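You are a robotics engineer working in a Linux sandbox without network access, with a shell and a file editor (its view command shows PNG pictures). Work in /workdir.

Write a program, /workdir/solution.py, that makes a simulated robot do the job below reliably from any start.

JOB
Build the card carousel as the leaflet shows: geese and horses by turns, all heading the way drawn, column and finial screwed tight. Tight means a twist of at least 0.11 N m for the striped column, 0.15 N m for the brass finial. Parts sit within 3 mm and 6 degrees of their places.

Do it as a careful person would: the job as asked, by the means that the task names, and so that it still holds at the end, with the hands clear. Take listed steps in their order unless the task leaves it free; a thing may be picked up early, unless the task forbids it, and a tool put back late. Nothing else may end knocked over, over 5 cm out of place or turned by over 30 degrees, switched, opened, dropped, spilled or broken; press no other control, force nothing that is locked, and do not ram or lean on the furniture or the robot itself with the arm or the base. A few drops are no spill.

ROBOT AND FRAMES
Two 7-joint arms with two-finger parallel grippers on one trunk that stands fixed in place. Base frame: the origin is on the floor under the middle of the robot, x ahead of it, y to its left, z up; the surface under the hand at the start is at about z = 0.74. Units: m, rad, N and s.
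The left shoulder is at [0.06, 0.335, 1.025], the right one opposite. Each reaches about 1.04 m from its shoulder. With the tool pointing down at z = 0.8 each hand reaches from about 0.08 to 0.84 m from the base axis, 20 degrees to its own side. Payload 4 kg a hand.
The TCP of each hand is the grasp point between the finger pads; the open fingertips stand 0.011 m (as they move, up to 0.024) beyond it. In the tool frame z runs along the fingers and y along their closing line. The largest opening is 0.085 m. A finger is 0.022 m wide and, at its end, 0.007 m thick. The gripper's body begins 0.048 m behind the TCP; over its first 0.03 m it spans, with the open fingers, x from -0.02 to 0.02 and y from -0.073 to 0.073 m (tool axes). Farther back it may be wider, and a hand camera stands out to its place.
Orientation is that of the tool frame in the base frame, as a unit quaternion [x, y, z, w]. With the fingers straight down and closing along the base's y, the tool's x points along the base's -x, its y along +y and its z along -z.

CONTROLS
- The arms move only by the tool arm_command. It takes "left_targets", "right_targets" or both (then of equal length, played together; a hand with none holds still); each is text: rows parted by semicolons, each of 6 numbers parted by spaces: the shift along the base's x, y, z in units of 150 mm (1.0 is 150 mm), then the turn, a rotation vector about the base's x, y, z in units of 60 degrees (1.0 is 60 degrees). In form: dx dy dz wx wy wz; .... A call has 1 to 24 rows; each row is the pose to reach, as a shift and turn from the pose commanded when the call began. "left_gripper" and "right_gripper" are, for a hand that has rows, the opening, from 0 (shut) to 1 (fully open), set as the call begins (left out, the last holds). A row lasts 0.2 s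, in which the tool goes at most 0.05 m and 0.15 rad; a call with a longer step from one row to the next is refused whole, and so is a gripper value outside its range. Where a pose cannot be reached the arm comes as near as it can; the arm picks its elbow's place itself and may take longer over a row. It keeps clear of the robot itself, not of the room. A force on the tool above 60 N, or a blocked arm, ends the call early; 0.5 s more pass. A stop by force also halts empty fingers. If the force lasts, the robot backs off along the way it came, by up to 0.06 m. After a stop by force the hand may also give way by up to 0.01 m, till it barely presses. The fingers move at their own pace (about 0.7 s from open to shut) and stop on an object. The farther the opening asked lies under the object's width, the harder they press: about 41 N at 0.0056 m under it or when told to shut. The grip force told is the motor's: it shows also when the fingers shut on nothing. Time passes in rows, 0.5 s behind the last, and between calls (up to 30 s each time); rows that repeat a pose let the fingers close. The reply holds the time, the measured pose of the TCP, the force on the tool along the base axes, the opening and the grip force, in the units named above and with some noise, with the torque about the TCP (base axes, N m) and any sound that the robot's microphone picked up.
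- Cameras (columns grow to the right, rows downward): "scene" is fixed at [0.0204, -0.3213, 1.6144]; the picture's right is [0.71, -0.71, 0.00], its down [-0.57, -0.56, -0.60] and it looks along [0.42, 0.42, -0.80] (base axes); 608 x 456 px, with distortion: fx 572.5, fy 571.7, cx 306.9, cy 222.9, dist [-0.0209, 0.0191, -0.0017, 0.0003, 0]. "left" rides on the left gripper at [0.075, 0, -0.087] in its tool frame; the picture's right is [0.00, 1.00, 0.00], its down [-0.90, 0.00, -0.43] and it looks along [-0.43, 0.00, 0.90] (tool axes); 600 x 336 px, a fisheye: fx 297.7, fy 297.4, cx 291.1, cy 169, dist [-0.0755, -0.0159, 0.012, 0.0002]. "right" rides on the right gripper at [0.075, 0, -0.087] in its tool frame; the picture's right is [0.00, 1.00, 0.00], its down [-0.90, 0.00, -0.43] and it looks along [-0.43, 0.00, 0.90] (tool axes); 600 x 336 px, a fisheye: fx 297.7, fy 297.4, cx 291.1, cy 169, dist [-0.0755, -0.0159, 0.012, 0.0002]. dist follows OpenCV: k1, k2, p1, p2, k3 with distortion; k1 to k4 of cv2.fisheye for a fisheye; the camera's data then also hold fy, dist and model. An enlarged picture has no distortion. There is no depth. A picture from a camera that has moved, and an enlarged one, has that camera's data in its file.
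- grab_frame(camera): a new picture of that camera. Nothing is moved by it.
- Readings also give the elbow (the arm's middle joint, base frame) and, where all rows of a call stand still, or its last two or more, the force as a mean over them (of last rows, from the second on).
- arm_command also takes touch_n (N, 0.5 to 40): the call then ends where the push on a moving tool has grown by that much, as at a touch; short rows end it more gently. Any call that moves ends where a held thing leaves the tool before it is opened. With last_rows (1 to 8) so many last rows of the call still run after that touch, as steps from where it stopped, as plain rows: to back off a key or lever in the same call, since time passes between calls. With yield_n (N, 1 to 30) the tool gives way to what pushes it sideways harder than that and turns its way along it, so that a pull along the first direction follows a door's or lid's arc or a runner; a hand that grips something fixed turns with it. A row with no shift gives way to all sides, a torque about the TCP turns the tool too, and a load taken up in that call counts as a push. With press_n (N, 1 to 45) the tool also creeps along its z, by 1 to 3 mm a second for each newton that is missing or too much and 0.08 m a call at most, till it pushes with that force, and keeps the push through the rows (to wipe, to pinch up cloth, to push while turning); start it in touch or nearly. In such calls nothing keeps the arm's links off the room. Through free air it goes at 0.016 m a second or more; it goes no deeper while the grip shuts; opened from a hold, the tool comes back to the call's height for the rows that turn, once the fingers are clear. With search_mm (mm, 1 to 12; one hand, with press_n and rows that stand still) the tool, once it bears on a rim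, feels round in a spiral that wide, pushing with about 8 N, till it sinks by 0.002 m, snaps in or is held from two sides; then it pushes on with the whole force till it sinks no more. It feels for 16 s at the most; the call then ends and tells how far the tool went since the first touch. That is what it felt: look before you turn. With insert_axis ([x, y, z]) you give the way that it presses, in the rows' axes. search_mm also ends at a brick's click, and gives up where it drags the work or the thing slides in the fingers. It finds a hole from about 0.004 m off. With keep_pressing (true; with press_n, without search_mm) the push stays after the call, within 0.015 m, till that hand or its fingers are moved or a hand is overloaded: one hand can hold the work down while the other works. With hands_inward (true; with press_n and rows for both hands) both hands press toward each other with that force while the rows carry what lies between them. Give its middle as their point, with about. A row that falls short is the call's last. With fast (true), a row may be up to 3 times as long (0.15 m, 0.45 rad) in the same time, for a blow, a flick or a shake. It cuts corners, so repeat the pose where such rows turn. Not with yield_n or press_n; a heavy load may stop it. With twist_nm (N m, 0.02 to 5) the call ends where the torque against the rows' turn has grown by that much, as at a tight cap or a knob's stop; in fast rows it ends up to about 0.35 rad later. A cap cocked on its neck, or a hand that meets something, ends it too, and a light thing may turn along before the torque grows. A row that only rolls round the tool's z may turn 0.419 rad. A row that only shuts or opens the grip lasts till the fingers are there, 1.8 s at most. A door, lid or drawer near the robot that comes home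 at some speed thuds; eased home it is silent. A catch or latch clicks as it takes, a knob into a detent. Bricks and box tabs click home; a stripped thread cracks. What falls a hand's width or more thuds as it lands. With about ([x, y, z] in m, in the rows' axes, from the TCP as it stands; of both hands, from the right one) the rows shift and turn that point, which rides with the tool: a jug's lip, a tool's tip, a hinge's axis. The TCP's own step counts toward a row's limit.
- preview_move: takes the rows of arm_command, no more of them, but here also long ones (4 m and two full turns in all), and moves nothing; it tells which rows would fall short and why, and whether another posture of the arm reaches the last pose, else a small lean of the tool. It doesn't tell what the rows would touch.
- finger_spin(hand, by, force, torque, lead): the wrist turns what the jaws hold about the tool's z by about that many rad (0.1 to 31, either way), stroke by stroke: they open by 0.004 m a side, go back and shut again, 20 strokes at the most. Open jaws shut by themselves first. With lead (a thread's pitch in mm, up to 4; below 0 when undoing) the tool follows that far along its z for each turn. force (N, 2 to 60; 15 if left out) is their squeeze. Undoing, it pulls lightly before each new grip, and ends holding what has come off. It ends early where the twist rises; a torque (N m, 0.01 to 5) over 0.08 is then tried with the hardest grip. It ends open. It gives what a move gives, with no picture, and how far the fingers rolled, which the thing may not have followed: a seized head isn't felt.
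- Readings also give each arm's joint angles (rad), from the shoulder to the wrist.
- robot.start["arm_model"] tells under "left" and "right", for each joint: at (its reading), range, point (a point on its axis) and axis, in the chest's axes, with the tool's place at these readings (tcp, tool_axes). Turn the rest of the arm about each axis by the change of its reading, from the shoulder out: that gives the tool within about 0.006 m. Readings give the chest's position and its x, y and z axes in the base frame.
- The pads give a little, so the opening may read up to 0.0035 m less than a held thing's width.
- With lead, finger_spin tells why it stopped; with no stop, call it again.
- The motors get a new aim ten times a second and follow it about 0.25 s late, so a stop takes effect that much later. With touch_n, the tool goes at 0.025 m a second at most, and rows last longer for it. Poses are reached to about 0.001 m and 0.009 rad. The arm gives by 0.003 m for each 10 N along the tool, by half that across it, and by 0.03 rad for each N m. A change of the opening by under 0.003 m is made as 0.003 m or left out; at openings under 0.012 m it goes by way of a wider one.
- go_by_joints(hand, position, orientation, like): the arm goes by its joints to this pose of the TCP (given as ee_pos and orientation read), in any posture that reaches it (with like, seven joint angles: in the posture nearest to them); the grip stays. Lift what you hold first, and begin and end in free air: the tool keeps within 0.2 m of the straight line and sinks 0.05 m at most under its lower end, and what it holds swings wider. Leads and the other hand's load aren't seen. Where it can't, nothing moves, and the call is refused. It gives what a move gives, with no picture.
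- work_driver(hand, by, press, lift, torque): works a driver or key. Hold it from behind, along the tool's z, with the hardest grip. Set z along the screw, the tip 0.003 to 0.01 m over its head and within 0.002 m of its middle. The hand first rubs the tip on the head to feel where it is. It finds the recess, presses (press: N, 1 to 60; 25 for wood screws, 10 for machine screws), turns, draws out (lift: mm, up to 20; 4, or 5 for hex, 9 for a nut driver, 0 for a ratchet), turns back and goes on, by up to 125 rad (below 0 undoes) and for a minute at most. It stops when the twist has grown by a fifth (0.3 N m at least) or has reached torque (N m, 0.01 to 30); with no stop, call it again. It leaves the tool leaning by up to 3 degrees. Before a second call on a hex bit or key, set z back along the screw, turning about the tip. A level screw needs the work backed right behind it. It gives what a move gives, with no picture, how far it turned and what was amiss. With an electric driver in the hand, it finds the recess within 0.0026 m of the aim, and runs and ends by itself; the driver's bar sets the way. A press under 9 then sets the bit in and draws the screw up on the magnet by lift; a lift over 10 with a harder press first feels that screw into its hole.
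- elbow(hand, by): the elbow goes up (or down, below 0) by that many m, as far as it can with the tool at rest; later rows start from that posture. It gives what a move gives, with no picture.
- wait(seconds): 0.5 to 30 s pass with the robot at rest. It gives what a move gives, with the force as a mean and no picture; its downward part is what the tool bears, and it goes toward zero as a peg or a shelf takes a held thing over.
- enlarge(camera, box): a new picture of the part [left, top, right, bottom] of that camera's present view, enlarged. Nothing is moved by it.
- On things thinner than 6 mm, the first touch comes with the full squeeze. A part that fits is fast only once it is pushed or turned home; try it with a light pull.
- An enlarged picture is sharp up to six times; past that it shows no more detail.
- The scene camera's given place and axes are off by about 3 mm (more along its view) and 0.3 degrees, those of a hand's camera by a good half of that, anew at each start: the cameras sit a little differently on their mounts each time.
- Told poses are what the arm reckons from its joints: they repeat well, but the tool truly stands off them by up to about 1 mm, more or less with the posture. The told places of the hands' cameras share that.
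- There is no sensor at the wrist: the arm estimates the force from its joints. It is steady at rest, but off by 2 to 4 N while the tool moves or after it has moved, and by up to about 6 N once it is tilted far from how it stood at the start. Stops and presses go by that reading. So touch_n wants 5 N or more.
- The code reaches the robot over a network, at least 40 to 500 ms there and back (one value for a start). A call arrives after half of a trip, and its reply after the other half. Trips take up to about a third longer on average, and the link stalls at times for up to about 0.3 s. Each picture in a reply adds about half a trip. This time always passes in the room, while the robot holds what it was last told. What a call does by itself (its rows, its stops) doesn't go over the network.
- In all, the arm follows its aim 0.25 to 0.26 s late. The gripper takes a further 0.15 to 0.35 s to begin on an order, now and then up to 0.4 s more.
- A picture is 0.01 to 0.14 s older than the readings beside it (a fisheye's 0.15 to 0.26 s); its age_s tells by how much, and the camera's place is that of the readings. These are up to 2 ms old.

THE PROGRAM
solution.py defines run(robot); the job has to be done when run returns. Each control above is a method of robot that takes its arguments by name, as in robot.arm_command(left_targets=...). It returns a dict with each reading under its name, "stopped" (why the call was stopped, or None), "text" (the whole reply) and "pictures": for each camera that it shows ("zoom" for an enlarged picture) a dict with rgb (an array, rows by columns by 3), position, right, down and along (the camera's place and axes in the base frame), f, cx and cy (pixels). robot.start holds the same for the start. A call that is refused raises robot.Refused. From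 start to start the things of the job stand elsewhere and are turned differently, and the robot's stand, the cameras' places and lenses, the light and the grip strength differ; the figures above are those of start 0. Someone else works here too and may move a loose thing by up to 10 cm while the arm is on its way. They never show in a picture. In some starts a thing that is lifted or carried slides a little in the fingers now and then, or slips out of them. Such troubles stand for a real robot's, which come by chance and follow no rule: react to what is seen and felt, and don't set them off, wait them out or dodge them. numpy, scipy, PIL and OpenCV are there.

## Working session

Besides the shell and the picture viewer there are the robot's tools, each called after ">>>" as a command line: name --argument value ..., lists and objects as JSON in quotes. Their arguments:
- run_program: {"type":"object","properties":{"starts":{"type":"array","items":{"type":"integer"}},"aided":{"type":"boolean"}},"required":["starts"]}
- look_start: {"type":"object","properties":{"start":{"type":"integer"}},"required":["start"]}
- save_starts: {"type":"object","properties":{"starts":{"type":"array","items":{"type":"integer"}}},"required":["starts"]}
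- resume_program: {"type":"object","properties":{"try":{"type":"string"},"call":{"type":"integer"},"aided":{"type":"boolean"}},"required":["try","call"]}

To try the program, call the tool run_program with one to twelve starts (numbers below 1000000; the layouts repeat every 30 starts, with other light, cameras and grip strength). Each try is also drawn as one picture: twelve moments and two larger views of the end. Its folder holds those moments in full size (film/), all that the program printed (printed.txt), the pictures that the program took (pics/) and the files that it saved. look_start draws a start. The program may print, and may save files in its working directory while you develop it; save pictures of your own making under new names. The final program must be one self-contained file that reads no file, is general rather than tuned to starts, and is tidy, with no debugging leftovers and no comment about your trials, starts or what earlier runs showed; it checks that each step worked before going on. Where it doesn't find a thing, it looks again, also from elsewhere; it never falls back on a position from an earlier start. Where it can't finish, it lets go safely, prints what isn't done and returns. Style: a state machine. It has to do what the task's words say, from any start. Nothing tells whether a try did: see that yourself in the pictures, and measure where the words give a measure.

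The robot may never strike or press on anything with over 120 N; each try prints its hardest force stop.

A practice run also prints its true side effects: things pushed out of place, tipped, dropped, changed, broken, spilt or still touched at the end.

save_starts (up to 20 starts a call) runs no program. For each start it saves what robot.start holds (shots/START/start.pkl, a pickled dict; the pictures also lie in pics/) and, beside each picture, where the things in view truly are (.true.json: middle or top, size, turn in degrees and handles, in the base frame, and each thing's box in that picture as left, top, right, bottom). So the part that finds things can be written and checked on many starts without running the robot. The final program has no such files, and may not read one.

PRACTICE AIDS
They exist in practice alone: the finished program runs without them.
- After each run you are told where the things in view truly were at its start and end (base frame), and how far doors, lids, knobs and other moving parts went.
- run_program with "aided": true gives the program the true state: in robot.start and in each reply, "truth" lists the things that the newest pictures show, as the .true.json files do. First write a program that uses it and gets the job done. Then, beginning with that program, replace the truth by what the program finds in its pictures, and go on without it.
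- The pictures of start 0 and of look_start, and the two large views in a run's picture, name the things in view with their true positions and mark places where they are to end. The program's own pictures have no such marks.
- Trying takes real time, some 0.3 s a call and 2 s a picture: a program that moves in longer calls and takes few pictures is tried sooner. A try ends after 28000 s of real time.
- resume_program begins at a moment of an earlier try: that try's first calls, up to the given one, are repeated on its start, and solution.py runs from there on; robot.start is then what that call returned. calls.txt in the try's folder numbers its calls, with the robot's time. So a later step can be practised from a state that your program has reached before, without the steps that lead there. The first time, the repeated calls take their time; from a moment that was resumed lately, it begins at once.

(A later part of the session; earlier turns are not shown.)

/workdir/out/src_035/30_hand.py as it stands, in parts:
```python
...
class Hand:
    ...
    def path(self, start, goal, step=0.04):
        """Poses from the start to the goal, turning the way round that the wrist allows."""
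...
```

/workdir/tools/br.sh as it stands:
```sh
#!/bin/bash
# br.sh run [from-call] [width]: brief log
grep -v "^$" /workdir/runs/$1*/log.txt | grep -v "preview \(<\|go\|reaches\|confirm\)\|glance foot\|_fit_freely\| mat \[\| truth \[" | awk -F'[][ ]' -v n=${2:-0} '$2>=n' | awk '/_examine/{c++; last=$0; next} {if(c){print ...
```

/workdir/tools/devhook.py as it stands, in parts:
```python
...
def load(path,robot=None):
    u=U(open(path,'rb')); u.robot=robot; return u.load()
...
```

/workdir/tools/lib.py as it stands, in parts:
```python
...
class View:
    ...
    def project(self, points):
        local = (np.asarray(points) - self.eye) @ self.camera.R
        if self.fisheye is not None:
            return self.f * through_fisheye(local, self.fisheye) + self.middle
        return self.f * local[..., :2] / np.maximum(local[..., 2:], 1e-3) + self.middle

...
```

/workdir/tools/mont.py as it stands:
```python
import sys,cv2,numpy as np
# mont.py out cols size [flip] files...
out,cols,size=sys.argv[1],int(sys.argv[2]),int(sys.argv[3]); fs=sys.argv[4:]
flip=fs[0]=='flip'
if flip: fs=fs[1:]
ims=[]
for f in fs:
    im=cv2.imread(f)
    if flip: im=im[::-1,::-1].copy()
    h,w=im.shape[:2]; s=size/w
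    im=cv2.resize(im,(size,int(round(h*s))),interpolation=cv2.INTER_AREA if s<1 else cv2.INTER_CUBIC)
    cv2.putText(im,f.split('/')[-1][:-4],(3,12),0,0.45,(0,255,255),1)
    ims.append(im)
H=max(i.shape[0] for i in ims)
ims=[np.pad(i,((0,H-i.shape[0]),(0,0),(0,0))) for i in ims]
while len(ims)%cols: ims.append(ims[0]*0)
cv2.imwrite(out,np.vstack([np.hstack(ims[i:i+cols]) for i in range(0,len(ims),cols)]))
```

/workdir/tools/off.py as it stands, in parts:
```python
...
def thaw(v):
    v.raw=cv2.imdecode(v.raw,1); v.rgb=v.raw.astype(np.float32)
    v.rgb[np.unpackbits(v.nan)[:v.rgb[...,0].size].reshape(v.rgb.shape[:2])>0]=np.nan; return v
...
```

```bash
cd /workdir && grep -n "^\[4[01][0-9] \|^\[4[234][0-9] " runs/049_start64/log.txt | grep -v preview | cut -c1-250 | sed -n 8,50p; echo; grep " mat \[" runs/049_start64/log.txt | cut -c1-520
```

```text
282:[406 1238s]       l {'touch_n': 6} p [421.8 -83.9 877. ] F [ 0.4 -0.7  1.6] Tz -0.04 w 2.8 g 20   
283:[407 1241s]       l {'left_gripper': 0.2} p [421.7 -84.  877. ] F [ 0.5 -0.7  1.5] Tz -0.02 w 16.8 g 0   
285:[411 1254s]    f092_horse_locate_carousel sup 0.48 p [ 462.2 -116.   773. ] loc [0.7 0.4 0. ] rot [ 0.   0.  -0.6] 
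286:[414 1262s]    f093_horse_inspect sup 0.86 p [418.6 -86.6 773.4] loc [ 0.2 -0.5  0. ] rot [-1.6  0.   0.5] TRUE d[-1.  0.  0.] tilt 2 yaw -124.0 (est lean 1.6 yaw -124)
287:[414 1263s]    f094_horse_fit_freely sup 0.88 p [418.7 -86.9 772.7] loc [ 0.1  0.3 -0.7] rot [-0.1 -0.2 -0.1] TRUE d[-1.  1.  1.] tilt 2 yaw -124.0 (est lean 1.7 yaw -124)
289:[414 1263s]    truth [('dec', 786, 0), ('goo', 824, 0), ('goo', 824, 0), ('goo', 824, 0), ('hor', 824, 2), ('hor', 824, 0)]
290:[419 1279s]    f095_horse_fit_best sup 0.19 p [ 449.9 -413.4  750.4] loc [8.6 5.9 0. ] rot [ 0.   0.  -9.9] TRUE d[-8. -9.  0.] tilt 0 yaw -89.0 (est lean 0.0 yaw -130)
291:[419 1280s]    f096_horse_fit_best sup 0.19 p [ 449.6 -413.2  750.4] loc [-8.6 -5.7  0. ] rot [ 0.   0.  -7.2] TRUE d[-8. -9.  0.] tilt 0 yaw -89.0 (est lean 0.0 yaw 53)
292:[419 1282s]    f097_horse_fit_best sup 0.31 p [ 444.2 -415.3  750.4] loc [  8.2 -10.3   0. ] rot [ 0.   0.  -6.6] TRUE d[-2. -7.  0.] tilt 0 yaw -89.0 (est lean 0.0 yaw -67)
293:[419 1284s]    f098_horse_fit_best sup 0.36 p [ 438.7 -412.5  750.4] loc [10.3  9.5  0. ] rot [  0.    0.  -38.4] TRUE d[ 3. -9.  0.] tilt 0 yaw -89.0 (est lean 0.0 yaw -218)
294:[419 1285s]    f099_horse_fit_best sup 0.37 p [ 439.2 -413.   750.4] loc [ -9.8 -10.    0. ] rot [  0.    0.  -38.3] TRUE d[ 3. -9.  0.] tilt 0 yaw -89.0 (est lean 0.0 yaw -38)
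295:[419 1287s]    f100_horse_fit_best sup 0.26 p [ 444.5 -415.2  750.4] loc [-8.3 10.   0. ] rot [  0.    0.  -12.4] TRUE d[-3. -7.  0.] tilt 0 yaw -89.0 (est lean 0.0 yaw -252)
296:[419 1291s]    f101_horse_fit_best sup 0.19 p [ 441.8 -402.4  741. ] loc [ 3.1 -6.6 -9.4] rot [-16.4   4.7 -18.7] TRUE d[-8. -7. 12.] tilt 0 yaw -89.0 (est lean 16.9 yaw -139)
297:[419 1292s]    f102_horse_fit_freely sup 0.33 p [ 441.8 -415.2  745.1] loc [ 3.4 -0.1 -5.3] rot [ 0.1  0.7 -0. ] TRUE d[-0. -6.  5.] tilt 0 yaw -89.0 (est lean 0.7 yaw -38)
298:[419 1292s] !! TROUBLE the horse is not in sight
301:[423 1313s]       l {'left_gripper': 1.0} p [ 348.3  130.2 1032.2] F [-0.2  0.8 -0.3] Tz -0.06 w 85.2 g 0   
302:[433 1329s]       r {'right_gripper': 1.0} p [ 348.4 -209.6 1031.5] F [0.7 0.  0.6] Tz 0.09 w 85.2 g 0   
303:[440 1338s]    TRUTH [([0.419, -0.087, 0.824], -124.0, 2), ([0.508, -0.092, 0.824], 116.0, 0), ([0.442, -0.422, 0.801], -89.0, 0)]
304:[440 1349s]    mat [ 407. -117.  749.] 1 leaflet [ 635. -111.  740.] 0 base [ 461. -115.  780.]; horse [ 449. -419.  801.]; canopy [483. 149. 773.]; finial [ 391. -227.  762.]; flag [ 333. -361.  778.]
306:[440 1349s]    truth [('dec', 786, 0), ('goo', 824, 0), ('goo', 824, 0), ('goo', 824, 0), ('hor', 824, 2), ('hor', 824, 0)]
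307:[445 1369s]    f103_horse_fit_best sup 0.61 p [ 442.4 -422.7  750.4] loc [0.1 7.5 0. ] rot [  0.    0.  -28.9] TRUE d[-0.  1.  0.] tilt 0 yaw -89.0 (est lean 0.0 yaw -269)
308:[445 1371s]    f104_horse_fit_best sup 0.88 p [ 442.5 -422.6  750.4] loc [-0.1 -7.4  0. ] rot [  0.   0. -29.] TRUE d[-0.  1.  0.] tilt 0 yaw -89.0 (est lean 0.0 yaw -89)
309:[445 1373s]    f105_horse_fit_freely sup 0.88 p [ 442.5 -422.6  750.3] loc [ 0.   0.  -0.1] rot [0. 0. 0.] TRUE d[-0.  1.  0.] tilt 0 yaw -89.0 (est lean 0.1 yaw -89)
311:[445 1378s]    plan 1.19 w3 o17 right z [-0.01, 0.57, -0.82] x [0.01, -0.82, -0.57]
312:[446 1379s]       r {'right_gripper': 0.2} p [ 430.8 -450.7  908.7] F [2.8 1.6 0.4] Tz 0.03 w 16.8 g 0   
313:[448 1383s]    f106_horse_last_look sup 0.85 p [ 442.5 -422.6  750.4] loc [ 0. -0.  0.] rot [ 0.   0.  -0.2] TRUE d[-0.  1.  0.] tilt 0 yaw -89.0 (est lean 0.0 yaw -89)

[20 43s]    mat [ 409. -115.  749.] 1 leaflet [ 637. -113.  740.] 0 base [ 463. -115.  780.]; washer [297.  15. 759.]; deck [325. 133. 762.]; column [601.  47. 758.]; goose [ 523. -345.  801.]; goose [ 523. -419.  801.]; goose [ 439. -269.  801.]; horse [ 519. -269.  801.]; horse [ 439. -345.  801.]; horse [ 445. -421.  801.]; canopy [485. 151. 773.]; finial [ 389. -223.  762.]; flag [ 335. -359.  778.]
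[47 115s]    mat [ 407. -117.  749.] 1 leaflet [ 635. -111.  740.] 0 base [ 463. -115.  780.]; washer [295.  15. 759.]; deck [325. 133. 762.]; column [603.  47. 758.]; goose [ 521. -345.  801.]; goose [ 521. -419.  801.]; goose [ 437. -269.  801.]; horse [ 519. -269.  801.]; horse [ 435. -345.  801.]; horse [ 443. -421.  801.]; canopy [483. 151. 773.]; finial [ 387. -223.  762.]; flag [ 333. -361.  778.]
[110 270s]    mat [ 407. -117.  749.] 1 leaflet [ 635. -111.  740.] 0 base [ 463. -117.  780.]; deck [323. 135. 760.]; column [601.  47. 758.]; goose [ 523. -421.  801.]; goose [ 523. -347.  801.]; goose [ 437. -269.  801.]; horse [ 519. -271.  801.]; horse [ 439. -349.  801.]; horse [ 449. -403.  801.]; canopy [483. 151. 773.]; finial [ 389. -225.  762.]; flag [ 333. -359.  778.]
[440 1349s]    mat [ 407. -117.  749.] 1 leaflet [ 635. -111.  740.] 0 base [ 461. -115.  780.]; horse [ 449. -419.  801.]; canopy [483. 149. 773.]; finial [ 391. -227.  762.]; flag [ 333. -361.  778.]
```

```bash
cd /workdir && for s in 62 74 68 63; do echo "--- $s"; grep -h "STRAIGHTEN\|_inspect\|_review\|== REVIEW\| truth \[" runs/049_start$s/log.txt | grep -v "washer\|deck_\|column_\|canopy_insp\|finial\|flag" | sed -e 's/  */ /g; s/ p \[.*loc/ loc/; s/ [0-9]*s\]/]/' | grep -B2 -A3 "STRAIGHTEN" | cut -c1-170 | head -24; done
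```

```text
--- 62
[383] truth [('dec', 786, 0), ('goo', 824, 4), ('goo', 824, 4), ('goo', 824, 0)]
[419] f088_horse_inspect sup 0.89 loc [0.1 1.1 0. ] rot [ 4. 0. -0.5] TRUE d[1. 1. 0.] tilt 4 yaw -32.0 (est lean 4.0 yaw -32)
[419] == STRAIGHTEN horse 6 t=774 previews 196
[434] f092_horse_inspect sup 0.88 loc [0.3 1.2 0. ] rot [ 3.9 -0. -0.3] TRUE d[1. 1. 0.] tilt 4 yaw -32.0 (est lean 3.9 yaw -32)
[434] == STRAIGHTEN horse 6 t=809 previews 202
[448] f096_horse_inspect sup 0.89 loc [0.1 1.1 0. ] rot [ 4. -0. -0.4] TRUE d[1. 1. 0.] tilt 4 yaw -32.0 (est lean 4.0 yaw -32)
[448] == STRAIGHTEN horse 6 t=843 previews 208
[462] f100_horse_inspect sup 0.89 loc [-0.3 0.6 -0. ] rot [-0.2 0. -0.7] TRUE d[1. 1. 0.] tilt 0 yaw -32.0 (est lean 0.2 yaw -32)
[462] truth [('dec', 786, 0), ('goo', 824, 4), ('goo', 824, 4), ('goo', 824, 0)]
[494] f110_horse_inspect sup 0.89 loc [0.6 0.5 0. ] rot [0. 0. 1.4] TRUE d[1. 0. 0.] tilt 0 yaw 88.0 (est lean 0.0 yaw 88)
--
[550] == REVIEW canopy 9 t=1064 previews 266
[561] f138_goose_inspect sup 0.93 loc [0.1 1.2 0. ] rot [ 3.9 0. -0.1] TRUE d[0. 1. 0.] tilt 4 yaw -93.0 (est lean 3.9 yaw -93)
[561] == STRAIGHTEN goose 6 t=1094 previews 274
[577] f142_goose_inspect sup 0.89 loc [ 0.3 1. -0. ] rot [-0.3 0. 0.5] TRUE d[0. 1. 0.] tilt 0 yaw -94.0 (est lean 0.3 yaw -93)
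[585] f145_goose_inspect sup 0.88 loc [-0.1 0.3 0. ] rot [-4.1 -0. -0.1] TRUE d[-0. -0. 0.] tilt 4 yaw 146.0 (est lean 4.1 yaw -214)
[585] == STRAIGHTEN goose 7 t=1152 previews 285
[599] f149_goose_inspect sup 0.91 loc [-0.1 -0. 0. ] rot [ 0.2 -0. 0. ] TRUE d[0. 1. 0.] tilt 0 yaw 146.0 (est lean 0.2 yaw -214)
[607] f152_horse_inspect sup 0.85 loc [0.4 0.9 0. ] rot [4. 0. 0.4] TRUE d[1. 1. 0.] tilt 4 yaw -34.0 (est lean 4.0 yaw -34)
[607] truth [('dec', 786, 0), ('goo', 824, 0), ('goo', 824, 0), ('goo', 824, 0), ('hor', 824, 0), ('hor', 824, 4), ('hor', 824, 0)]
--- 74
[199] truth [('dec', 786, 0)]
[236] f048_goose_inspect sup 0.92 loc [ 0.1 -0.4 0. ] rot [-4.2 -0. 0.2] TRUE d[ 0. -0. 0.] tilt 4 yaw -179.0 (est lean 4.2 yaw -179)
[236] == STRAIGHTEN goose 3 t=495 previews 109
[256] f052_goose_inspect sup 0.94 loc [ 0.3 0.1 -0. ] rot [-0.6 0. 0.3] TRUE d[ 0. -0. 0.] tilt 1 yaw -179.0 (est lean 0.6 yaw -179)
[256] truth [('dec', 786, 0), ('goo', 824, 1)]
[293] f061_goose_inspect sup 0.93 loc [0.1 0. 0. ] rot [ 0.2 -0. -1.1] TRUE d[0. 1. 0.] tilt 0 yaw -61.0 (est lean 0.2 yaw -61)
--
[799] truth [('dec', 786, 0), ('goo', 824, 0), ('goo', 824, 1), ('goo', 824, 4), ('goo', 824, 0), ('goo', 824, 4), ('goo', 824, 4), ('hor', 824, 4)]
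[834] f270_horse_inspect sup 0.87 loc [ 0.5 -1.2 0. ] rot [-3.5 -0. 0.3] TRUE d[ 0. -1. 0.] tilt 4 yaw -108.0 (est lean 3.5 yaw -109)
[834] == STRAIGHTEN horse 7 t=2082 previews 459
[849] f274_horse_inspect sup 0.87 loc [ 0.1 -0. -0. ] rot [-0. -0. 0.8] TRUE d[ 0. -1. 0.] tilt 0 yaw -108.0 (est lean 0.0 yaw -109)
[849] truth [('dec', 786, 0), ('goo', 824, 0), ('goo', 824, 4), ('goo', 824, 4), ('hor', 824, 4), ('hor', 824, 0)]
[887] f283_horse_inspect sup 0.89 loc [ 0.6 -0.5 -0. ] rot [ 0. -0. -1.6] TRUE d[ 0. -1. 0.] tilt 0 yaw 131.0 (est lean 0.0 yaw -229)
[887] == REVIEW canopy 9 t=2215 previews 483
[901] f293_goose_inspect sup 0.88 loc [-0.7 -0.6 0. ] rot [-4.1 0. -0. ] TRUE d[ 0. -0. 0.] tilt 4 yaw 72.0 (est lean 4.1 yaw 72)
[901] == STRAIGHTEN goose 8 t=2253 previews 491
[919] f297_goose_inspect sup 0.89 loc [-1.3 -0.6 0. ] rot [ 4.2 -0. -0.1] TRUE d[0. 0. 0.] tilt 4 yaw 72.0 (est lean 4.2 yaw 72)
[919] == STRAIGHTEN goose 8 t=2303 previews 499
[936] f301_goose_inspect sup 0.90 loc [-1.1 0.4 0. ] rot [ 3.1 0. -0. ] TRUE d[ 1. -0. 0.] tilt 3 yaw 72.0 (est lean 3.1 yaw 72)
[936] == STRAIGHTEN goose 8 t=2352 previews 507
[953] f305_goose_inspect sup 0.89 loc [-0.7 0.6 0. ] rot [ 4.2 0. -0. ] TRUE d[ 0. -0. 0.] tilt 4 yaw 72.0 (est lean 4.2 yaw 72)
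[953] truth [('dec', 786, 0), ('goo', 824, 0), ('goo', 824, 0), ('goo', 824, 4), ('hor', 824, 0), ('hor', 824, 1), ('hor', 824, 0)]
[989] truth [('dec', 786, 0), ('goo', 824, 0), ('goo', 824, 0), ('goo', 824, 4), ('hor', 824, 0), ('hor', 824, 0), ('hor', 824, 0)]
--- 68
[257] truth [('dec', 786, 0), ('goo', 824, 0)]
[290] f061_goose_inspect sup 0.93 loc [0. 0.9 0. ] rot [2.8 0. 0. ] TRUE d[0. 1. 0.] tilt 3 yaw -87.0 (est lean 2.8 yaw -88)
[290] == STRAIGHTEN goose 4 t=771 previews 132
[306] f065_goose_inspect sup 0.91 loc [ 0.3 0.5 -0. ] rot [-0.4 -0. -0. ] TRUE d[1. 1. 0.] tilt 0 yaw -88.0 (est lean 0.4 yaw -88)
[306] truth [('dec', 786, 0), ('goo', 824, 0), ('goo', 824, 0)]
[342] f074_goose_inspect sup 0.83 loc [0. 1.2 0. ] rot [ 2.2 0. -0.9] TRUE d[0. 1. 0.] tilt 2 yaw 31.0 (est lean 2.2 yaw 30)
[342] == STRAIGHTEN goose 5 t=921 previews 153
[360] f079_goose_inspect sup 0.79 loc [ 0.3 0.8 -0. ] rot [ 0.1 0. -1.9] TRUE d[0. 1. 0.] tilt 0 yaw 27.0 (est lean 0.1 yaw 27)
[360] truth [('dec', 786, 0), ('goo', 824, 4), ('goo', 824, 0), ('goo', 824, 0)]
[392] f089_horse_inspect sup 0.82 loc [-0.2 0.1 0. ] rot [-3.2 0. -0.3] TRUE d[1. 1. 0.] tilt 3 yaw -32.0 (est lean 3.2 yaw -32)
[392] == STRAIGHTEN horse 6 t=1067 previews 176
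[408] f093_horse_inspect sup 0.80 loc [ 0.1 0.4 -0. ] rot [-0.2 0. 0.2] TRUE d[0. 1. 0.] tilt 0 yaw -31.0 (est lean 0.2 yaw -31)
[408] truth [('dec', 786, 0), ('goo', 824, 4), ('goo', 824, 0), ('goo', 824, 0)]
[446] f103_horse_inspect sup 0.84 loc [-0.3 -0.2 0. ] rot [ 0.2 0. -0.8] TRUE d[1. 1. 0.] tilt 0 yaw 88.0 (est lean 0.2 yaw 88)
--
[481] == REVIEW canopy 9 t=1315 previews 213
[493] f123_goose_inspect sup 0.87 loc [-0.4 -0.6 0. ] rot [-4.1 -0. -0.1] TRUE d[ 1. -0. 0.] tilt 4 yaw 149.0 (est lean 4.1 yaw -211)
[493] == STRAIGHTEN goose 8 t=1359 previews 221
[511] f127_goose_inspect sup 0.93 loc [-0.2 -0.2 -0. ] rot [-0.1 -0. 0.1] TRUE d[1. 0. 0.] tilt 0 yaw 149.0 (est lean 0.1 yaw -211)
[511] truth [('dec', 786, 0), ('goo', 824, 0), ('goo', 824, 0), ('goo', 824, 0), ('hor', 824, 0), ('hor', 824, 0), ('hor', 824, 0)]
[544] truth [('dec', 786, 0), ('goo', 824, 0), ('goo', 824, 0), ('goo', 824, 0), ('hor', 824, 0), ('hor', 824, 0), ('hor', 824, 0)]
--- 63
[393] truth [('dec', 786, 0), ('goo', 824, 4), ('goo', 824, 0), ('goo', 824, 0), ('hor', 824, 0)]
[427] f097_horse_inspect sup 0.87 loc [ 0.5 -0.3 0. ] rot [-3.6 0. 0.1] TRUE d[0. 0. 0.] tilt 4 yaw -139.0 (est lean 3.6 yaw -139)
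[427] == STRAIGHTEN horse 8 t=986 previews 201
[442] f101_horse_inspect sup 0.86 loc [ 0.3 0.3 -0. ] rot [ 0. -0. -0.1] TRUE d[-0. 0. 0.] tilt 0 yaw -139.0 (est lean 0.0 yaw -139)
[442] == REVIEW canopy 9 t=1033 previews 207
[453] f111_goose_inspect sup 0.88 loc [-0.3 0.5 0. ] rot [ 4.1 -0. 0. ] TRUE d[1. 1. 0.] tilt 4 yaw 161.0 (est lean 4.1 yaw -199)
[453] == STRAIGHTEN goose 8 t=1067 previews 215
[470] f115_goose_inspect sup 0.90 loc [-0. -0.1 -0. ] rot [0. 0. 0.2] TRUE d[1. 1. 0.] tilt 0 yaw 161.0 (est lean 0.0 yaw -199)
[470] truth [('dec', 786, 0), ('goo', 824, 0), ('goo', 824, 0), ('goo', 824, 0), ('hor', 824, 0), ('hor', 824, 0), ('hor', 824, 0)]
[503] truth [('dec', 786, 0), ('goo', 824, 0), ('goo', 824, 0), ('goo', 824, 0), ('hor', 824, 0), ('hor', 824, 0), ('hor', 824, 0)]
```

```bash
cd /workdir && bash tools/br.sh 049_start74 296 200 | awk '/_fit_best/{c++; if($0~/sup 0.[5-9]/||c%6==1)print; next} {print}' | grep -v "'left': 1.0\|'right': 1.0" | sed -n 1,95p
```

```text
[299] f063_goose_fit_best sup 0.95 p [648.7 -285.4 750.4] loc [0.8 -2.2 0. ] rot [0. 0. 10.2] TRUE d[0. 0. 0.] tilt 0 yaw -90.0 (est lean 0.0 yaw -90)
[299] == PICK goose 5 t=642 previews 137
[299] plan 1.01 w3 o17 right z [0.0, -0.57, -0.82] x [-0.0, 0.82, -0.57]
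[302] f065_goose_last_look sup 0.75 p [649.1 -285.4 750.4] loc [0. 0.4 0. ] rot [0. 0. 0.1] TRUE d[-0. 0. 0.] tilt 0 yaw -90.0 (est lean 0.0 yaw -90)
[304] r {'touch_n': 10} p [649.2 -281.5 852.2] F [0.4 0.1 2.1] Tz 0.18 w 16.8 g 0 
[305] r {'right': 0.0} p [649. -281.4 852.4] F [0.2 0. 2.5] Tz 0.16 w 2.8 g 32 
[306] == MOUNT goose 5 t=661 previews 140
[308] r {} p [637.9 -167.1 937.5] F [0.8 0.1 0.2] Tz 0.20 w 0.0 g 30 STOP row 16 (right hand): the held thing left the tool; the commanded pose is now th ['heard: thud'] 
[308] !! TROUBLE the right arm did not get through: STOP row 16 (right hand): the held thing left the tool; the commanded pose is now the measured one
[308] == RECOVER goose 5 t=666 previews 143
[309] r {'right': 0.141} p [637.8 -166.6 937.8] F [1.1 -0.3 0.7] Tz 0.18 w 12.0 g 0 
[310] == SURVEY goose 5 t=670 previews 143
[330] TRUTH [([0.593, 0.077, 0.824], -180.0, 4), ([0.649, -0.285, 0.801], -90.0, 0), ([0.548, -0.005, 0.824], -61.0, 0), ([0.649, -0.285, 0.827], -90.0, 0), ([0.65, -0.285, 0.887], -90.0, 0), ([0.642,
[330] == FIND goose 5 t=699 previews 161
[334] f066_goose_fit_best sup 0.83 p [691.7 -167.9 750.5] loc [5.4 -8. 2. ] rot [-0.1 -3.3 -1.1] TRUE d[0. -0. -1.] tilt 90 yaw -83.0 (est lean 89.9 yaw -167)
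[334] == PICK goose 5 t=712 previews 165
[334] plan 4.90 w7 o15 right z [-0.0, 0.02, -1.0] x [0.99, 0.12, -0.0]
[335] r {'right': 0.176} p [643.3 -242. 903.7] F [1. -0.9 -0.3] Tz 0.11 w 15.6 g 0 
[337] f068_goose_last_look sup 0.79 p [691.7 -168.7 750.5] loc [0.8 0. 0.1] rot [0. -0.2 -0. ] TRUE d[1. 0. -1.] tilt 90 yaw -83.0 (est lean 89.9 yaw -167)
[339] r {'touch_n': 10} p [605.2 -178.4 773.6] F [0.1 -1. 1.6] Tz 0.14 w 15.2 g 0 
[340] r {'right': 0.0} p [604.9 -178.8 773.7] F [1. -0.9 0.4] Tz 0.15 w 6.8 g 37 
[341] == RELAY goose 5 t=730 previews 170
[345] f069_goose_measure_load sup 0.81 p [472.9 4.4 777.2] loc [0.5 0.8 -0.2] rot [0.6 -0.4 0.9] TRUE d[-0. 0. 0.] tilt 90 yaw -30.0 (est lean 90.6 yaw -270)
[347] r {'touch_n': 9} p [428.9 -70.9 787.3] F [-0.1 -0.4 1.3] Tz -0.01 w 6.8 g 37 
[349] r {'touch_n': 9} p [428.5 -69.9 781.4] F [-0.1 -0.9 1.3] Tz -0.01 w 6.8 g 37 
[351] r {'touch_n': 6} p [428.8 -70.5 773.4] F [0.1 -2.5 5.2] Tz -0.04 w 6.8 g 37 
[352] r {'right': 0.176} p [428.8 -70.5 773.4] F [0.3 -2.1 1.4] Tz -0.07 w 14.8 g 0 
[353] == FIND goose 5 t=746 previews 172
[357] f070_goose_fit_best sup 0.85 p [472.5 5.3 750.7] loc [-0.1 -1.8 -0.5] rot [-0. -0.1 -0.7] TRUE d[-0. 0. -1.] tilt 90 yaw -30.0 (est lean 90.0 yaw -117)
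[357] == PICK goose 5 t=752 previews 176
[358] plan 0.42 w7 o15 left z [-0.01, 0.01, -1.0] x [-0.5, -0.86, 0.0]
[358] == TURN_DECK goose 5 t=761 previews 179
[359] r {'right': 0.282} p [379.7 -559.9 1050.4] F [1.1 -0.1 0.1] Tz 0.33 w 24.0 g 0 
[361] f072_goose_locate_carousel sup 0.63 p [593.5 19.9 773. ] loc [-1.1 -4.5 0. ] rot [0. 0. -0.4] 
[363] r {'touch_n': 10} p [546.2 -1.8 875.8] F [-1.1 -0.6 1.1] Tz 0.30 w 24.0 g 0 
[364] r {'right': 0.0} p [546.4 -1.9 875.7] F [-0.9 -0.2 1. ] Tz 0.29 w 2.8 g 32 
[365] r {'about': [0.047, 0.021, 0.0]} p [575.1 -28.6 875.7] F [-2.6 0.7 0.7] Tz 0.22 w 2.8 g 32 
[366] r {'right': 0.282} p [575. -28.6 875.7] F [-2.5 0.5 0.4] Tz 0.23 w 24.0 g 0 
[367] == FIND goose 5 t=782 previews 181
[372] f073_goose_fit_best sup 0.73 p [472.4 5.2 751.7] loc [0. 1. 0.1] rot [0.1 0. 1.1] TRUE d[-0. 1. -2.] tilt 90 yaw -30.0 (est lean 90.1 yaw 75)
[372] == PICK goose 5 t=792 previews 185
[373] plan 1.77 w7 o15 left z [0.36, 0.61, -0.71] x [0.35, 0.61, 0.71]
[374] l {'left': 0.176} p [380.2 560.1 1049.6] F [3.3 -0.8 0.4] Tz 0.12 w 15.2 g 0 
[376] f075_goose_last_look sup 0.82 p [472.6 6.3 751.7] loc [-0.4 0. -1. ] rot [-0. -0. 0.] TRUE d[-0. -1. -2.] tilt 90 yaw -30.0 (est lean 90.1 yaw 75)
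[378] l {'touch_n': 10} p [420.3 -84.2 774.6] F [3.5 -2. -0.3] Tz 0.71 w 15.2 g 0 
[379] l {'left': 0.0} p [420.1 -84.2 774.8] F [3.4 -2.1 -0.3] Tz 0.71 w 6.8 g 37 
[380] == MOUNT goose 5 t=814 previews 189
[383] f076_goose_locate_carousel sup 0.79 p [592.1 21.6 773. ] loc [2.1 -0.2 0. ] rot [0. 0. -0.3] 
[387] f077_goose_measure_mouth sup 1.00 p [541.2 8.7 783. ] loc [0.3 0.6 0. ] rot [0. 0. -0.] 
[388] f078_goose_measure_load sup 0.91 p [543.3 8.6 807.6] loc [-0.3 -1.5 -0.1] rot [-0.3 0.1 -0.9] TRUE d[-0. -1. 1.] tilt 0 yaw 104.0 (est lean 0.3 yaw -257)
[390] l {'touch_n': 9} p [518.1 1.7 896.3] F [0.9 -3.4 -0.5] Tz 0.46 w 6.8 g 37 
[392] l {'touch_n': 9} p [518.4 1.6 890.2] F [0.2 -3.3 1.2] Tz 0.54 w 6.8 g 36 
[394] l {'touch_n': 6} p [517.9 1.1 878.1] F [0.1 -3.5 0.9] Tz 0.48 w 6.8 g 37 
[395] l {'left': 0.176} p [517.9 1.2 878.1] F [0. -3.6 1. ] Tz 0.51 w 14.8 g 0 
[396] == FIND goose 5 t=838 previews 193
[401] f079_goose_fit_best sup 0.93 p [541.5 8.3 773.4] loc [-0.5 -0.2 -0. ] rot [-4.2 -0. 0.2] TRUE d[1. -0. 0.] tilt 4 yaw 105.0 (est lean 4.2 yaw -255)
[401] == PICK goose 5 t=849 previews 197
[401] plan 0.89 w3 o17 left z [0.2, -0.54, -0.82] x [-0.17, 0.8, -0.57]
[402] l {'left': 0.2} p [576.9 70.8 969.1] F [1.7 -0.4 -0.2] Tz 0.05 w 18.0 g 0 
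[404] f081_goose_last_look sup 0.72 p [542.2 8.5 773.4] loc [0. -0.8 -0.1] rot [0. -0. 0.6] TRUE d[0. -0. 0.] tilt 4 yaw 105.0 (est lean 4.2 yaw -255)
[406] l {'touch_n': 10} p [533.9 11. 875.3] F [-0.7 0. 3.2] Tz 0.25 w 18.0 g 0 
[407] l {'left': 0.0} p [533.9 11. 875.2] F [-1. 0. 3.] Tz 0.26 w 2.8 g 31 
[408] == MOUNT goose 5 t=865 previews 200
[412] f082_goose_locate_carousel sup 0.20 p [596.3 18.4 773. ] loc [-5.7 -1.1 0. ] rot [0. 0. 7.] 
[412] !! TROUBLE the carousel is not where it was seen
[412] == RECOVER goose 5 t=870 previews 203
[413] == SURVEY goose 5 t=875 previews 203
[431] TRUTH [([0.555, 0.058, 0.824], -135.0, 0), ([0.539, 0.007, 0.824], 105.0, 4), ([0.579, -0.029, 0.824], -15.0, 0), ([0.556, 0.058, 0.824], -135.0, 0), ([0.557, 0.056, 0.849], -135.0, 3), ([0.539,
[431] == MOUNT goose 5 t=902 previews 220
[431] == RELAY goose 5 t=902 previews 220
[435] l {'touch_n': 9} p [534. 11.3 892.2] F [0.7 -2.3 -0.1] Tz 0.22 w 3.2 g 32 
[437] l {'touch_n': 9} p [534.1 10.6 886.4] F [-0.4 -0.3 2.1] Tz 0.31 w 3.2 g 32 
[439] l {'touch_n': 6} p [534. 10.6 883.2] F [-0.9 -1.5 1.5] Tz 0.29 w 3.2 g 31 STOP row 8 (left hand): the force on the tool changed by as much as was asked; the c 
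[440] l {'touch_n': 8} p [534.1 11. 883.1] F [-1.9 -2. 2.9] Tz 0.35 w 2.8 g 32 STOP row 7 (left hand): the force on the tool changed by as much as was asked; the c 
[441] l {'left': 0.2} p [534.2 11. 881.9] F [-0.5 -1.7 0.6] Tz 0.32 w 16.8 g 0 
[442] == FIND goose 5 t=927 previews 223
[448] f084_goose_fit_best sup 0.19 p [526.8 13.7 750.4] loc [9.2 9.8 0. ] rot [0. 0. -27.4] TRUE d[25. 38. 23.] tilt 4 yaw -135.0 (est lean 0.0 yaw 78)
[448] !! TROUBLE the goose is not in sight
[448] == RECOVER goose 5 t=945 previews 227
[449] == SURVEY goose 5 t=964 previews 227
[467] TRUTH [([0.552, 0.052, 0.824], -135.0, 4), ([0.487, -0.009, 0.77], 107.0, 113), ([0.573, -0.032, 0.824], -15.0, 0), ([0.573, -0.033, 0.824], -15.0, 1)]
[467] == FIND goose 5 t=989 previews 244
[473] f092_goose_fit_best sup 0.19 p [524.9 9.1 775.1] loc [5.2 16.4 2.9] rot [18.2 -4. 31.6] TRUE d[15. 39. -0.] tilt 4 yaw -135.0 (est lean 14.2 yaw -222)
[473] f098_goose_fit_best sup 0.18 p [528.5 0.2 750.4] loc [-8. -9.6 0. ] rot [0. 0. 0.7] TRUE d[-42. -9. -31.] tilt 113 yaw 107.0 (est lean 0.0 yaw -14)
[481] f106_goose_fit_best sup 0.20 p [492.5 -27.2 795.4] loc [5. -8.9 -2.9] rot [-24.7 -9.6 28.5] TRUE d[-25. -25. -7.] tilt 113 yaw 107.0 (est lean 111.0 yaw -264)
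[487] f113_goose_fit_best sup 0.19 p [522.7 -15.7 893.2] loc [7.3 0.2 1.7] rot [-4.6 -3.2 134.1] TRUE d[9. 8. -85.] tilt 1 yaw -15.0 (est lean 71.7 yaw -159)
[493] f120_goose_fit_best sup 0.18 p [483.3 -17.4 750.4] loc [-2.4 -6.3 0. ] rot [0. 0. 12.2] TRUE d[4. 8. -31.] tilt 113 yaw 107.0 (est lean 0.0 yaw -258)
[498] f127_goose_fit_best sup 0.22 p [578.3 -53.6 750.4] loc [-2.3 9.1 0. ] rot [0. 0. -11.] TRUE d[-5. 21. 23.] tilt 1 yaw -15.0 (est lean 0.0 yaw -251)
[503] f134_goose_fit_best sup 0.14 p [513.9 14.9 750.4] loc [-10. -10.4 0. ] rot [0. 0. 22.9] TRUE d[-27. -24. -31.] tilt 113 yaw 107.0 (est lean 0.0 yaw -47)
[503] f140_goose_fit_best sup 0.34 p [543.6 -0.1 732.7] loc [2.6 -0.4 -12.7] rot [-3.7 -0.3 -26.8] TRUE d[-32. -16. -6.] tilt 113 yaw 107.0 (est lean 30.8 yaw -267)
[503] !! TROUBLE the goose is not in sight
[503] == RECOVER goose 5 t=1176 previews 275
[504] == SURVEY goose 5 t=1197 previews 275
[522] TRUTH [([0.552, 0.052, 0.824], -135.0, 4), ([0.487, -0.009, 0.77], 107.0, 113), ([0.573, -0.033, 0.824], -15.0, 1)]
[522] == FIND goose 5 t=1225 previews 292
```

```bash
cd /workdir && python tools/mont.py out/a.png 2 600 runs/049_start74/f076*.jpg runs/049_start74/f082*.jpg; grep "^\[4[0-3][0-9] " runs/049_start74/log.txt | grep "preview\| mat " | cut -c1-260 | head -30
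```

```text
[401 1271s] == PICK goose 5 t=849 previews 197
[408 1294s] == MOUNT goose 5 t=865 previews 200
[412 1317s] == RECOVER goose 5 t=870 previews 203
[413 1331s] == SURVEY goose 5 t=875 previews 203
[431 1439s]    mat [537.  21. 749.] 0 leaflet [761. -57. 740.] 1 base [395. 369. 780.]; goose [539.   7. 824.]; horse [ 567. -285.  801.]; horse [ 567. -211.  801.]; horse [ 657. -217.  801.]; canopy [643. 301. 773.]; finial [ 505. -155.  762.]; flag [ 459. -2
[431 1439s] == MOUNT goose 5 t=902 previews 220
[431 1439s] == RELAY goose 5 t=902 previews 220
```

View /workdir/out/a.png

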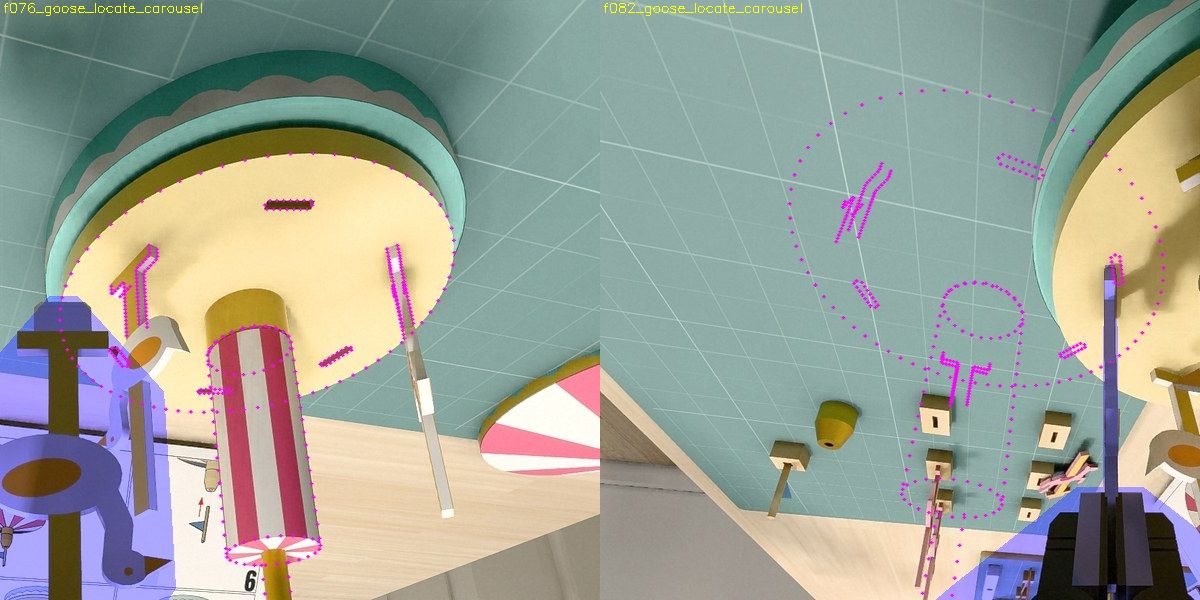

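```bash
cd /workdir && cat > /tmp/a.py <<'E'
import sys; sys.path.insert(0,'/workdir/tools')
from off import *
import pickle
np.set_printoptions(precision=1,suppress=True,linewidth=200)
views,f,p,spans,frame,T=pickle.load(open('runs/049_start74/f082_goose_locate_carousel.pkl','rb'))
v=thaw(views[0])
for t in T: print(t['name'],t['centre'],t['yaw'],t['tilt'],v.project(np.array(t['centre'])))
print(v.eye*1000,f.p*1000)
E
python /tmp/a.py; grep -n "^\[4[01][0-9] " runs/049_start74/log.txt | cut -c1-200 | tail -12; sed -n '/^60[5-9]\|^61[0-9]/p' runs/049_start74/calls.txt | cut -c1-200; head -3 runs/049_start74/calls.txt | cut -c1-200
```

```text
carousel base [0.687, 0.071, 0.812] -106.0 5 [670.3 278.9]
plastic washer [0.686, 0.07, 0.802] -46.0 5 [661.4 259.4]
carousel deck [0.687, 0.071, 0.818] 44.0 5 [673.2 292.2]
carousel goose [0.656, 0.107, 0.858] -136.0 8 [661.5 275.8]
carousel horse [0.569, -0.211, 0.801] -90.0 0 [332.1 520.1]
carousel goose [0.636, 0.059, 0.862] 104.0 0 [509.5 404.4]
carousel horse [0.671, -0.2, 0.758] -1.0 85 [470.2 477.4]
carousel goose [0.677, 0.025, 0.859] -16.0 8 [597.6 466.6]
carousel horse [0.569, -0.286, 0.801] -90.0 0 [335.5 550.3]
striped canopy [0.642, 0.3, 0.773] -70.0 0 [  34460.2 -102588.6]
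pennant flag [0.459, -0.234, 0.777] -90.0 3 [189.  488.1]
striped column [0.694, 0.073, 0.897] 107.0 5 [755.7 526.6]
brass finial [0.503, -0.155, 0.762] 25.0 0 [235.8 426.6]
carousel project board [0.537, 0.019, 0.751] -90.0 0 [248.1 196.6]
carousel leaflet [0.859, -0.056, 0.873] -89.0 0 [847.8 592.2]
battery light bar [0.629, -0.565, 0.757] -90.0 0 [391.9 583.4]
[606.4 170.9 940.6] [591.5  21.7 773. ]
271:[401 1271s] == PICK goose 5 t=849 previews 197
272:[401 1276s]    plan 0.89 w3 o17 left z [0.2, -0.54, -0.82] x [-0.17, 0.8, -0.57]
273:[402 1277s]       l {'left_gripper': 0.2} p [576.9  70.8 969.1] F [ 1.7 -0.4 -0.2] Tz 0.05 w 18.0 g 0   
274:[404 1280s]    f081_goose_last_look sup 0.72 p [542.2   8.5 773.4] loc [ 0.  -0.8 -0.1] rot [ 0.  -0.   0.6] TRUE d[ 0. -0.  0.] tilt 4 yaw 105.0 (est lean 4.2 yaw -255)
275:[406 1283s]       l {'touch_n': 10} p [533.9  11.  875.3] F [-0.7  0.   3.2] Tz 0.25 w 18.0 g 0   
276:[407 1286s]       l {'left_gripper': 0.0} p [533.9  11.  875.2] F [-1.  0.  3.] Tz 0.26 w 2.8 g 31   
277:[408 1294s] == MOUNT goose 5 t=865 previews 200
278:[412 1317s]    f082_goose_locate_carousel sup 0.20 p [596.3  18.4 773. ] loc [-5.7 -1.1  0. ] rot [0. 0. 7.] 
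279:[412 1317s] !! TROUBLE the carousel is not where it was seen
280:[412 1317s] == RECOVER goose 5 t=870 previews 203
281:[413 1331s] == SURVEY goose 5 t=875 previews 203
282:[416 1367s]       r {'right_gripper': 1.0} p [ 348.2 -209.7 1032.2] F [ 0.7 -0.2  0.8] Tz 0.14 w 85.2 g 0   
605 859.0 s arm_command
606 861.4 s arm_command
607 862.6 s arm_command
608 864.7 s arm_command
609 865.0 s preview_move
610 865.1 s preview_move
611 865.3 s preview_move
612 867.0 s arm_command
613 868.4 s arm_command
614 870.0 s arm_command
615 870.1 s enlarge
616 874.8 s arm_command
617 874.9 s preview_move
618 879.3 s arm_command
619 879.4 s preview_move
1 0.1 s preview_move
2 5.5 s arm_command
3 6.6 s arm_command
```

```bash
cd /workdir; bash tools/br.sh 049_start74 522 190 | awk '/_fit_best/{c++; if($0~/sup 0.[5-9]/||c%6==1)print; next} {print}' | grep -v "'left': \|'right': \|touch_n': [69]} p.*g [0-9]* $\|touch_n': 10\|locate_car\|measure_m" | sed -n 1,72p
```

```text
[522] TRUTH [([0.552, 0.052, 0.824], -135.0, 4), ([0.487, -0.009, 0.77], 107.0, 113), ([0.573, -0.033, 0.824], -15.0, 1)]
[522] == FIND goose 5 t=1225 previews 292
[529] f143_goose_fit_best sup 0.20 p [523.9 1.1 764.2] loc [-2.3 20.3 -7.7] rot [19.6 10.4 26.1] TRUE d[21. 36. 12.] tilt 4 yaw -135.0 (est lean 19.0 yaw -230)
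[529] f149_goose_fit_best sup 0.21 p [529.9 14.6 750.4] loc [-10.2 4.7 0. ] rot [0. 0. 32.8] TRUE d[22. 37. 23.] tilt 4 yaw -135.0 (est lean 0.0 yaw 18)
[539] f157_goose_fit_best sup 0.27 p [548.8 -26.4 904.7] loc [7.5 -9.2 -2.4] rot [-25.3 8.8 33.9] TRUE d[-5. -41. -58.] tilt 1 yaw -15.0 (est lean 116.4 yaw 82)
[544] f164_goose_fit_best sup 0.40 p [601.4 119.2 908.3] loc [-3.5 -5.2 9.7] rot [-4.5 1.8 -6.9] TRUE d[-71. -26. -64.] tilt 4 yaw -135.0 (est lean 114.0 yaw -269)
[552] f172_goose_fit_best sup 0.20 p [631.9 78.1 750.4] loc [-0.5 -9. 0. ] rot [0. 0. 19.6] TRUE d[-80. -26. 23.] tilt 4 yaw -135.0 (est lean 0.0 yaw -240)
[559] f179_goose_fit_best sup 0.13 p [642.5 -129.5 750.4] loc [4. 4. 0.] rot [0. 0. -30.2] TRUE d[-69. 97. 23.] tilt 1 yaw -15.0 (est lean 0.0 yaw -60)
[559] f185_goose_fit_best sup 0.27 p [649.5 -161.4 832.1] loc [5.6 3.2 3.5] rot [-5.9 -0.1 179.8] TRUE d[-68. 109. 38.] tilt 1 yaw -15.0 (est lean 155.3 yaw -90)
[567] f192_goose_fit_best sup 0.14 p [603.6 -56.8 750.4] loc [-10.3 9.8 0. ] rot [0. 0. 32.3] TRUE d[-31. 24. 23.] tilt 1 yaw -15.0 (est lean 0.0 yaw -208)
[567] !! TROUBLE the goose is not in sight
[567] == RECOVER goose 5 t=1438 previews 322
[568] == SURVEY goose 5 t=1453 previews 322
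[586] TRUTH [([0.552, 0.052, 0.824], -135.0, 4), ([0.487, -0.009, 0.77], 107.0, 113), ([0.573, -0.033, 0.824], -15.0, 1)]
[586] == FIND goose 5 t=1481 previews 340
[592] f199_goose_fit_best sup 0.16 p [536.8 5.5 750.4] loc [-2.7 -0.1 0. ] rot [0. 0. 28.8] TRUE d[15. 47. 23.] tilt 4 yaw -135.0 (est lean 0.0 yaw 74)
[596] f206_goose_fit_best sup 0.16 p [580.6 -2.2 885. ] loc [20. 10.5 3.5] rot [23.8 -11.8 -33.3] TRUE d[12. 29. -77.] tilt 4 yaw -135.0 (est lean 71.3 yaw -8)
[601] f213_goose_fit_best sup 0.34 p [571.4 -73.7 911.8] loc [1.1 -1.6 0.8] rot [1. -0.8 -53. ] TRUE d[2. -10. -84.] tilt 1 yaw -15.0 (est lean 93.8 yaw -90)
[606] f215_goose_fit_best sup 0.78 p [531.3 4.4 789.3] loc [-11. -18.8 12.6] rot [-22.7 13.3 3. ] TRUE d[0. -0. 0.] tilt 113 yaw 107.0 (est lean 112.8 yaw -74)
[606] == PICK goose 5 t=1583 previews 357
[606] plan 3.95 w7 o15 left z [0.89, 0.26, -0.38] x [0.36, 0.11, 0.93]
[610] f217_goose_last_look sup 0.89 p [532.3 4.9 789.3] loc [0.2 0.4 -1. ] rot [-0. -0. -0.] TRUE d[-1. -1. 0.] tilt 113 yaw 107.0 (est lean 112.8 yaw -74)
[614] == MOUNT goose 5 t=1606 previews 360
[623] f220_goose_measure_load sup 0.81 p [600.8 65.3 806.7] loc [-0.2 2.5 -1.4] rot [2. 0.2 -0.2] TRUE d[1. -0. -0.] tilt 2 yaw 163.0 (est lean 2.3 yaw -197)
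[639] == FIND goose 5 t=1638 previews 364
[644] f221_goose_fit_best sup 0.95 p [599.6 68.8 773.3] loc [-0.2 0.3 -0.1] rot [0. -0.1 -0. ] TRUE d[0. 0. 0.] tilt 0 yaw 163.0 (est lean 0.1 yaw -197)
[644] == PICK goose 5 t=1649 previews 368
[644] plan 2.91 w3 o17 left z [0.48, -0.15, -0.87] x [-0.83, 0.26, -0.5]
[648] f223_goose_last_look sup 0.77 p [599.7 69.1 773.3] loc [-0. -0.3 0. ] rot [0. 0. 0.5] TRUE d[0. -0. 0.] tilt 0 yaw 163.0 (est lean 0.1 yaw -197)
[652] == MOUNT goose 5 t=1666 previews 371
[659] f226_goose_measure_foot sup 1.00 p [637.4 30.2 807.7] loc [-0.4 -0.9 0. ] rot [0. -0. 0.] TRUE d[-1. -0. -0.] tilt 0 yaw 103.0 (est lean 0.3 yaw -257)
[675] == CHECK goose 5 t=1700 previews 375
[682] f228_goose_inspect sup 0.91 p [636.8 30.6 773.4] loc [-0.2 0.1 -0. ] rot [0.1 0. -0.7] TRUE d[0. 0. 0.] tilt 0 yaw 103.0 (est lean 0.1 yaw -257)
[682] == FIND horse 6 t=1724 previews 380
[687] f230_horse_fit_best sup 0.89 p [568.4 -210.8 750.4] loc [-0.2 1.4 0. ] rot [0. 0. 0.2] TRUE d[1. -0. 0.] tilt 0 yaw -90.0 (est lean 0.0 yaw -90)
[687] == PICK horse 6 t=1742 previews 384
[687] plan 0.55 w3 o17 right z [-0.0, 0.57, -0.82] x [0.0, -0.82, -0.57]
[690] f232_horse_last_look sup 0.72 p [568.6 -210.8 750.4] loc [-0. 0.2 0. ] rot [0. 0. 0.1] TRUE d[0. -0. 0.] tilt 0 yaw -90.0 (est lean 0.0 yaw -90)
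[694] == MOUNT horse 6 t=1758 previews 387
[701] f235_horse_measure_foot sup 1.00 p [535.5 6.2 807.1] loc [-0.5 -0.7 0. ] rot [0. 0. -0.] TRUE d[0. -0. 0.] tilt 0 yaw -77.0 (est lean 0.1 yaw -77)
[713] == CHECK horse 6 t=1780 previews 391
[720] f237_horse_inspect sup 0.88 p [535.8 6.2 773.4] loc [0. 0.3 -0. ] rot [0.5 0. -0.8] TRUE d[1. -0. 0.] tilt 1 yaw -77.0 (est lean 0.5 yaw -77)
[720] == FIND horse 7 t=1803 previews 395
[725] f241_horse_fit_best sup 0.22 p [653. -218.3 750.4] loc [8.8 3.3 0. ] rot [0. 0. 31.6] TRUE d[18. 18. -43.] tilt 85 yaw -1.0 (est lean 0.0 yaw -118)
[725] !! TROUBLE the horse is not in sight
[725] == RECOVER horse 7 t=1817 previews 399
[726] == SURVEY horse 7 t=1834 previews 399
[746] TRUTH [([0.536, 0.006, 0.824], -77.0, 1), ([0.671, -0.2, 0.758], -1.0, 85), ([0.569, -0.286, 0.801], -90.0, 0)]
[746] == FIND horse 7 t=1864 previews 417
[750] f247_horse_fit_best sup 0.68 p [667.8 -250.1 754.1] loc [-5.2 4.4 -0.5] rot [4.8 2.3 20.1] TRUE d[0. -0. 0.] tilt 85 yaw -1.0 (est lean 85.7 yaw 75)
[750] f248_horse_fit_best sup 0.58 p [667.8 -250. 754.3] loc [5.2 -4.2 -0.5] rot [-4.9 -2.3 19.5] TRUE d[0. -0. -0.] tilt 85 yaw -1.0 (est lean 85.6 yaw -105)
[750] f249_horse_fit_best sup 0.68 p [667.8 -250.1 754.1] loc [0. 0. 0.] rot [-0. 0. -0.] TRUE d[0. -0. 0.] tilt 85 yaw -1.0 (est lean 85.7 yaw 75)
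[750] == PICK horse 7 t=1877 previews 421
[750] plan 4.06 w7 o15 right z [-0.27, 0.58, -0.77] x [-0.22, -0.82, -0.53]
[753] f252_horse_last_look sup 0.71 p [668.3 -248.8 754.1] loc [0.5 -0.1 1.3] rot [-0. -0.1 0. ] TRUE d[-0. -2. 0.] tilt 85 yaw -1.0 (est lean 85.7 yaw 75)
[757] == RELAY horse 7 t=1906 previews 424
[761] f253_horse_measure_load sup 0.85 p [444. -24.1 779.1] loc [-0.1 -1.4 -1.5] rot [-1. 0.1 0.3] TRUE d[0. 0. -0.] tilt 90 yaw 30.0 (est lean 91.0 yaw -166)
[767] r {'touch_n': 6} p [403.5 45.3 775.9] F [2.6 -0.4 1.3] Tz 0.17 w 6.8 g 37 STOP row 8 (right hand): the force on the tool changed by as much as was asked; the 
[769] == FIND horse 7 t=1921 previews 426
[774] f254_horse_fit_best sup 0.70 p [442.7 -22.2 750.5] loc [0.6 2. 0.3] rot [0.1 0.1 -0.4] TRUE d[1. 0. -1.] tilt 90 yaw 30.0 (est lean 89.9 yaw -49)
[774] == PICK horse 7 t=1932 previews 430
[774] plan 0.32 w7 o15 right z [0.01, 0.01, -1.0] x [-0.5, 0.87, 0.0]
[774] == TURN_DECK horse 7 t=1932 previews 432
[782] l {'about': [0.032, -0.040, 0.0]} p [534.4 25.6 875.8] F [1.7 0.6 0.9] Tz 0.05 w 3.2 g 32 
[784] == FIND horse 7 t=1964 previews 435
[789] f257_horse_fit_best sup 0.74 p [442.4 -21.6 750.3] loc [0. 0.2 0.7] rot [-0. 0. 1.] TRUE d[1. -0. -0.] tilt 90 yaw 30.0 (est lean 89.9 yaw -245)
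[789] == PICK horse 7 t=1972 previews 439
[790] plan 0.41 w7 o15 right z [-0.01, -0.0, -1.0] x [-0.5, 0.87, 0.0]
[790] == TURN_DECK horse 7 t=1982 previews 442
[797] r {'about': [0.052, 0.002, 0.0]} p [551.6 -20.8 876.4] F [1. 0.6 -0.4] Tz 0.22 w 2.8 g 32 
[799] == FIND horse 7 t=2004 previews 444
[803] f260_horse_fit_best sup 0.62 p [442.6 -22.8 750.2] loc [-0.4 0.1 -1.1] rot [-0.1 0. 0.6] TRUE d[1. 1. -0.] tilt 90 yaw 30.0 (est lean 90.1 yaw -236)
```

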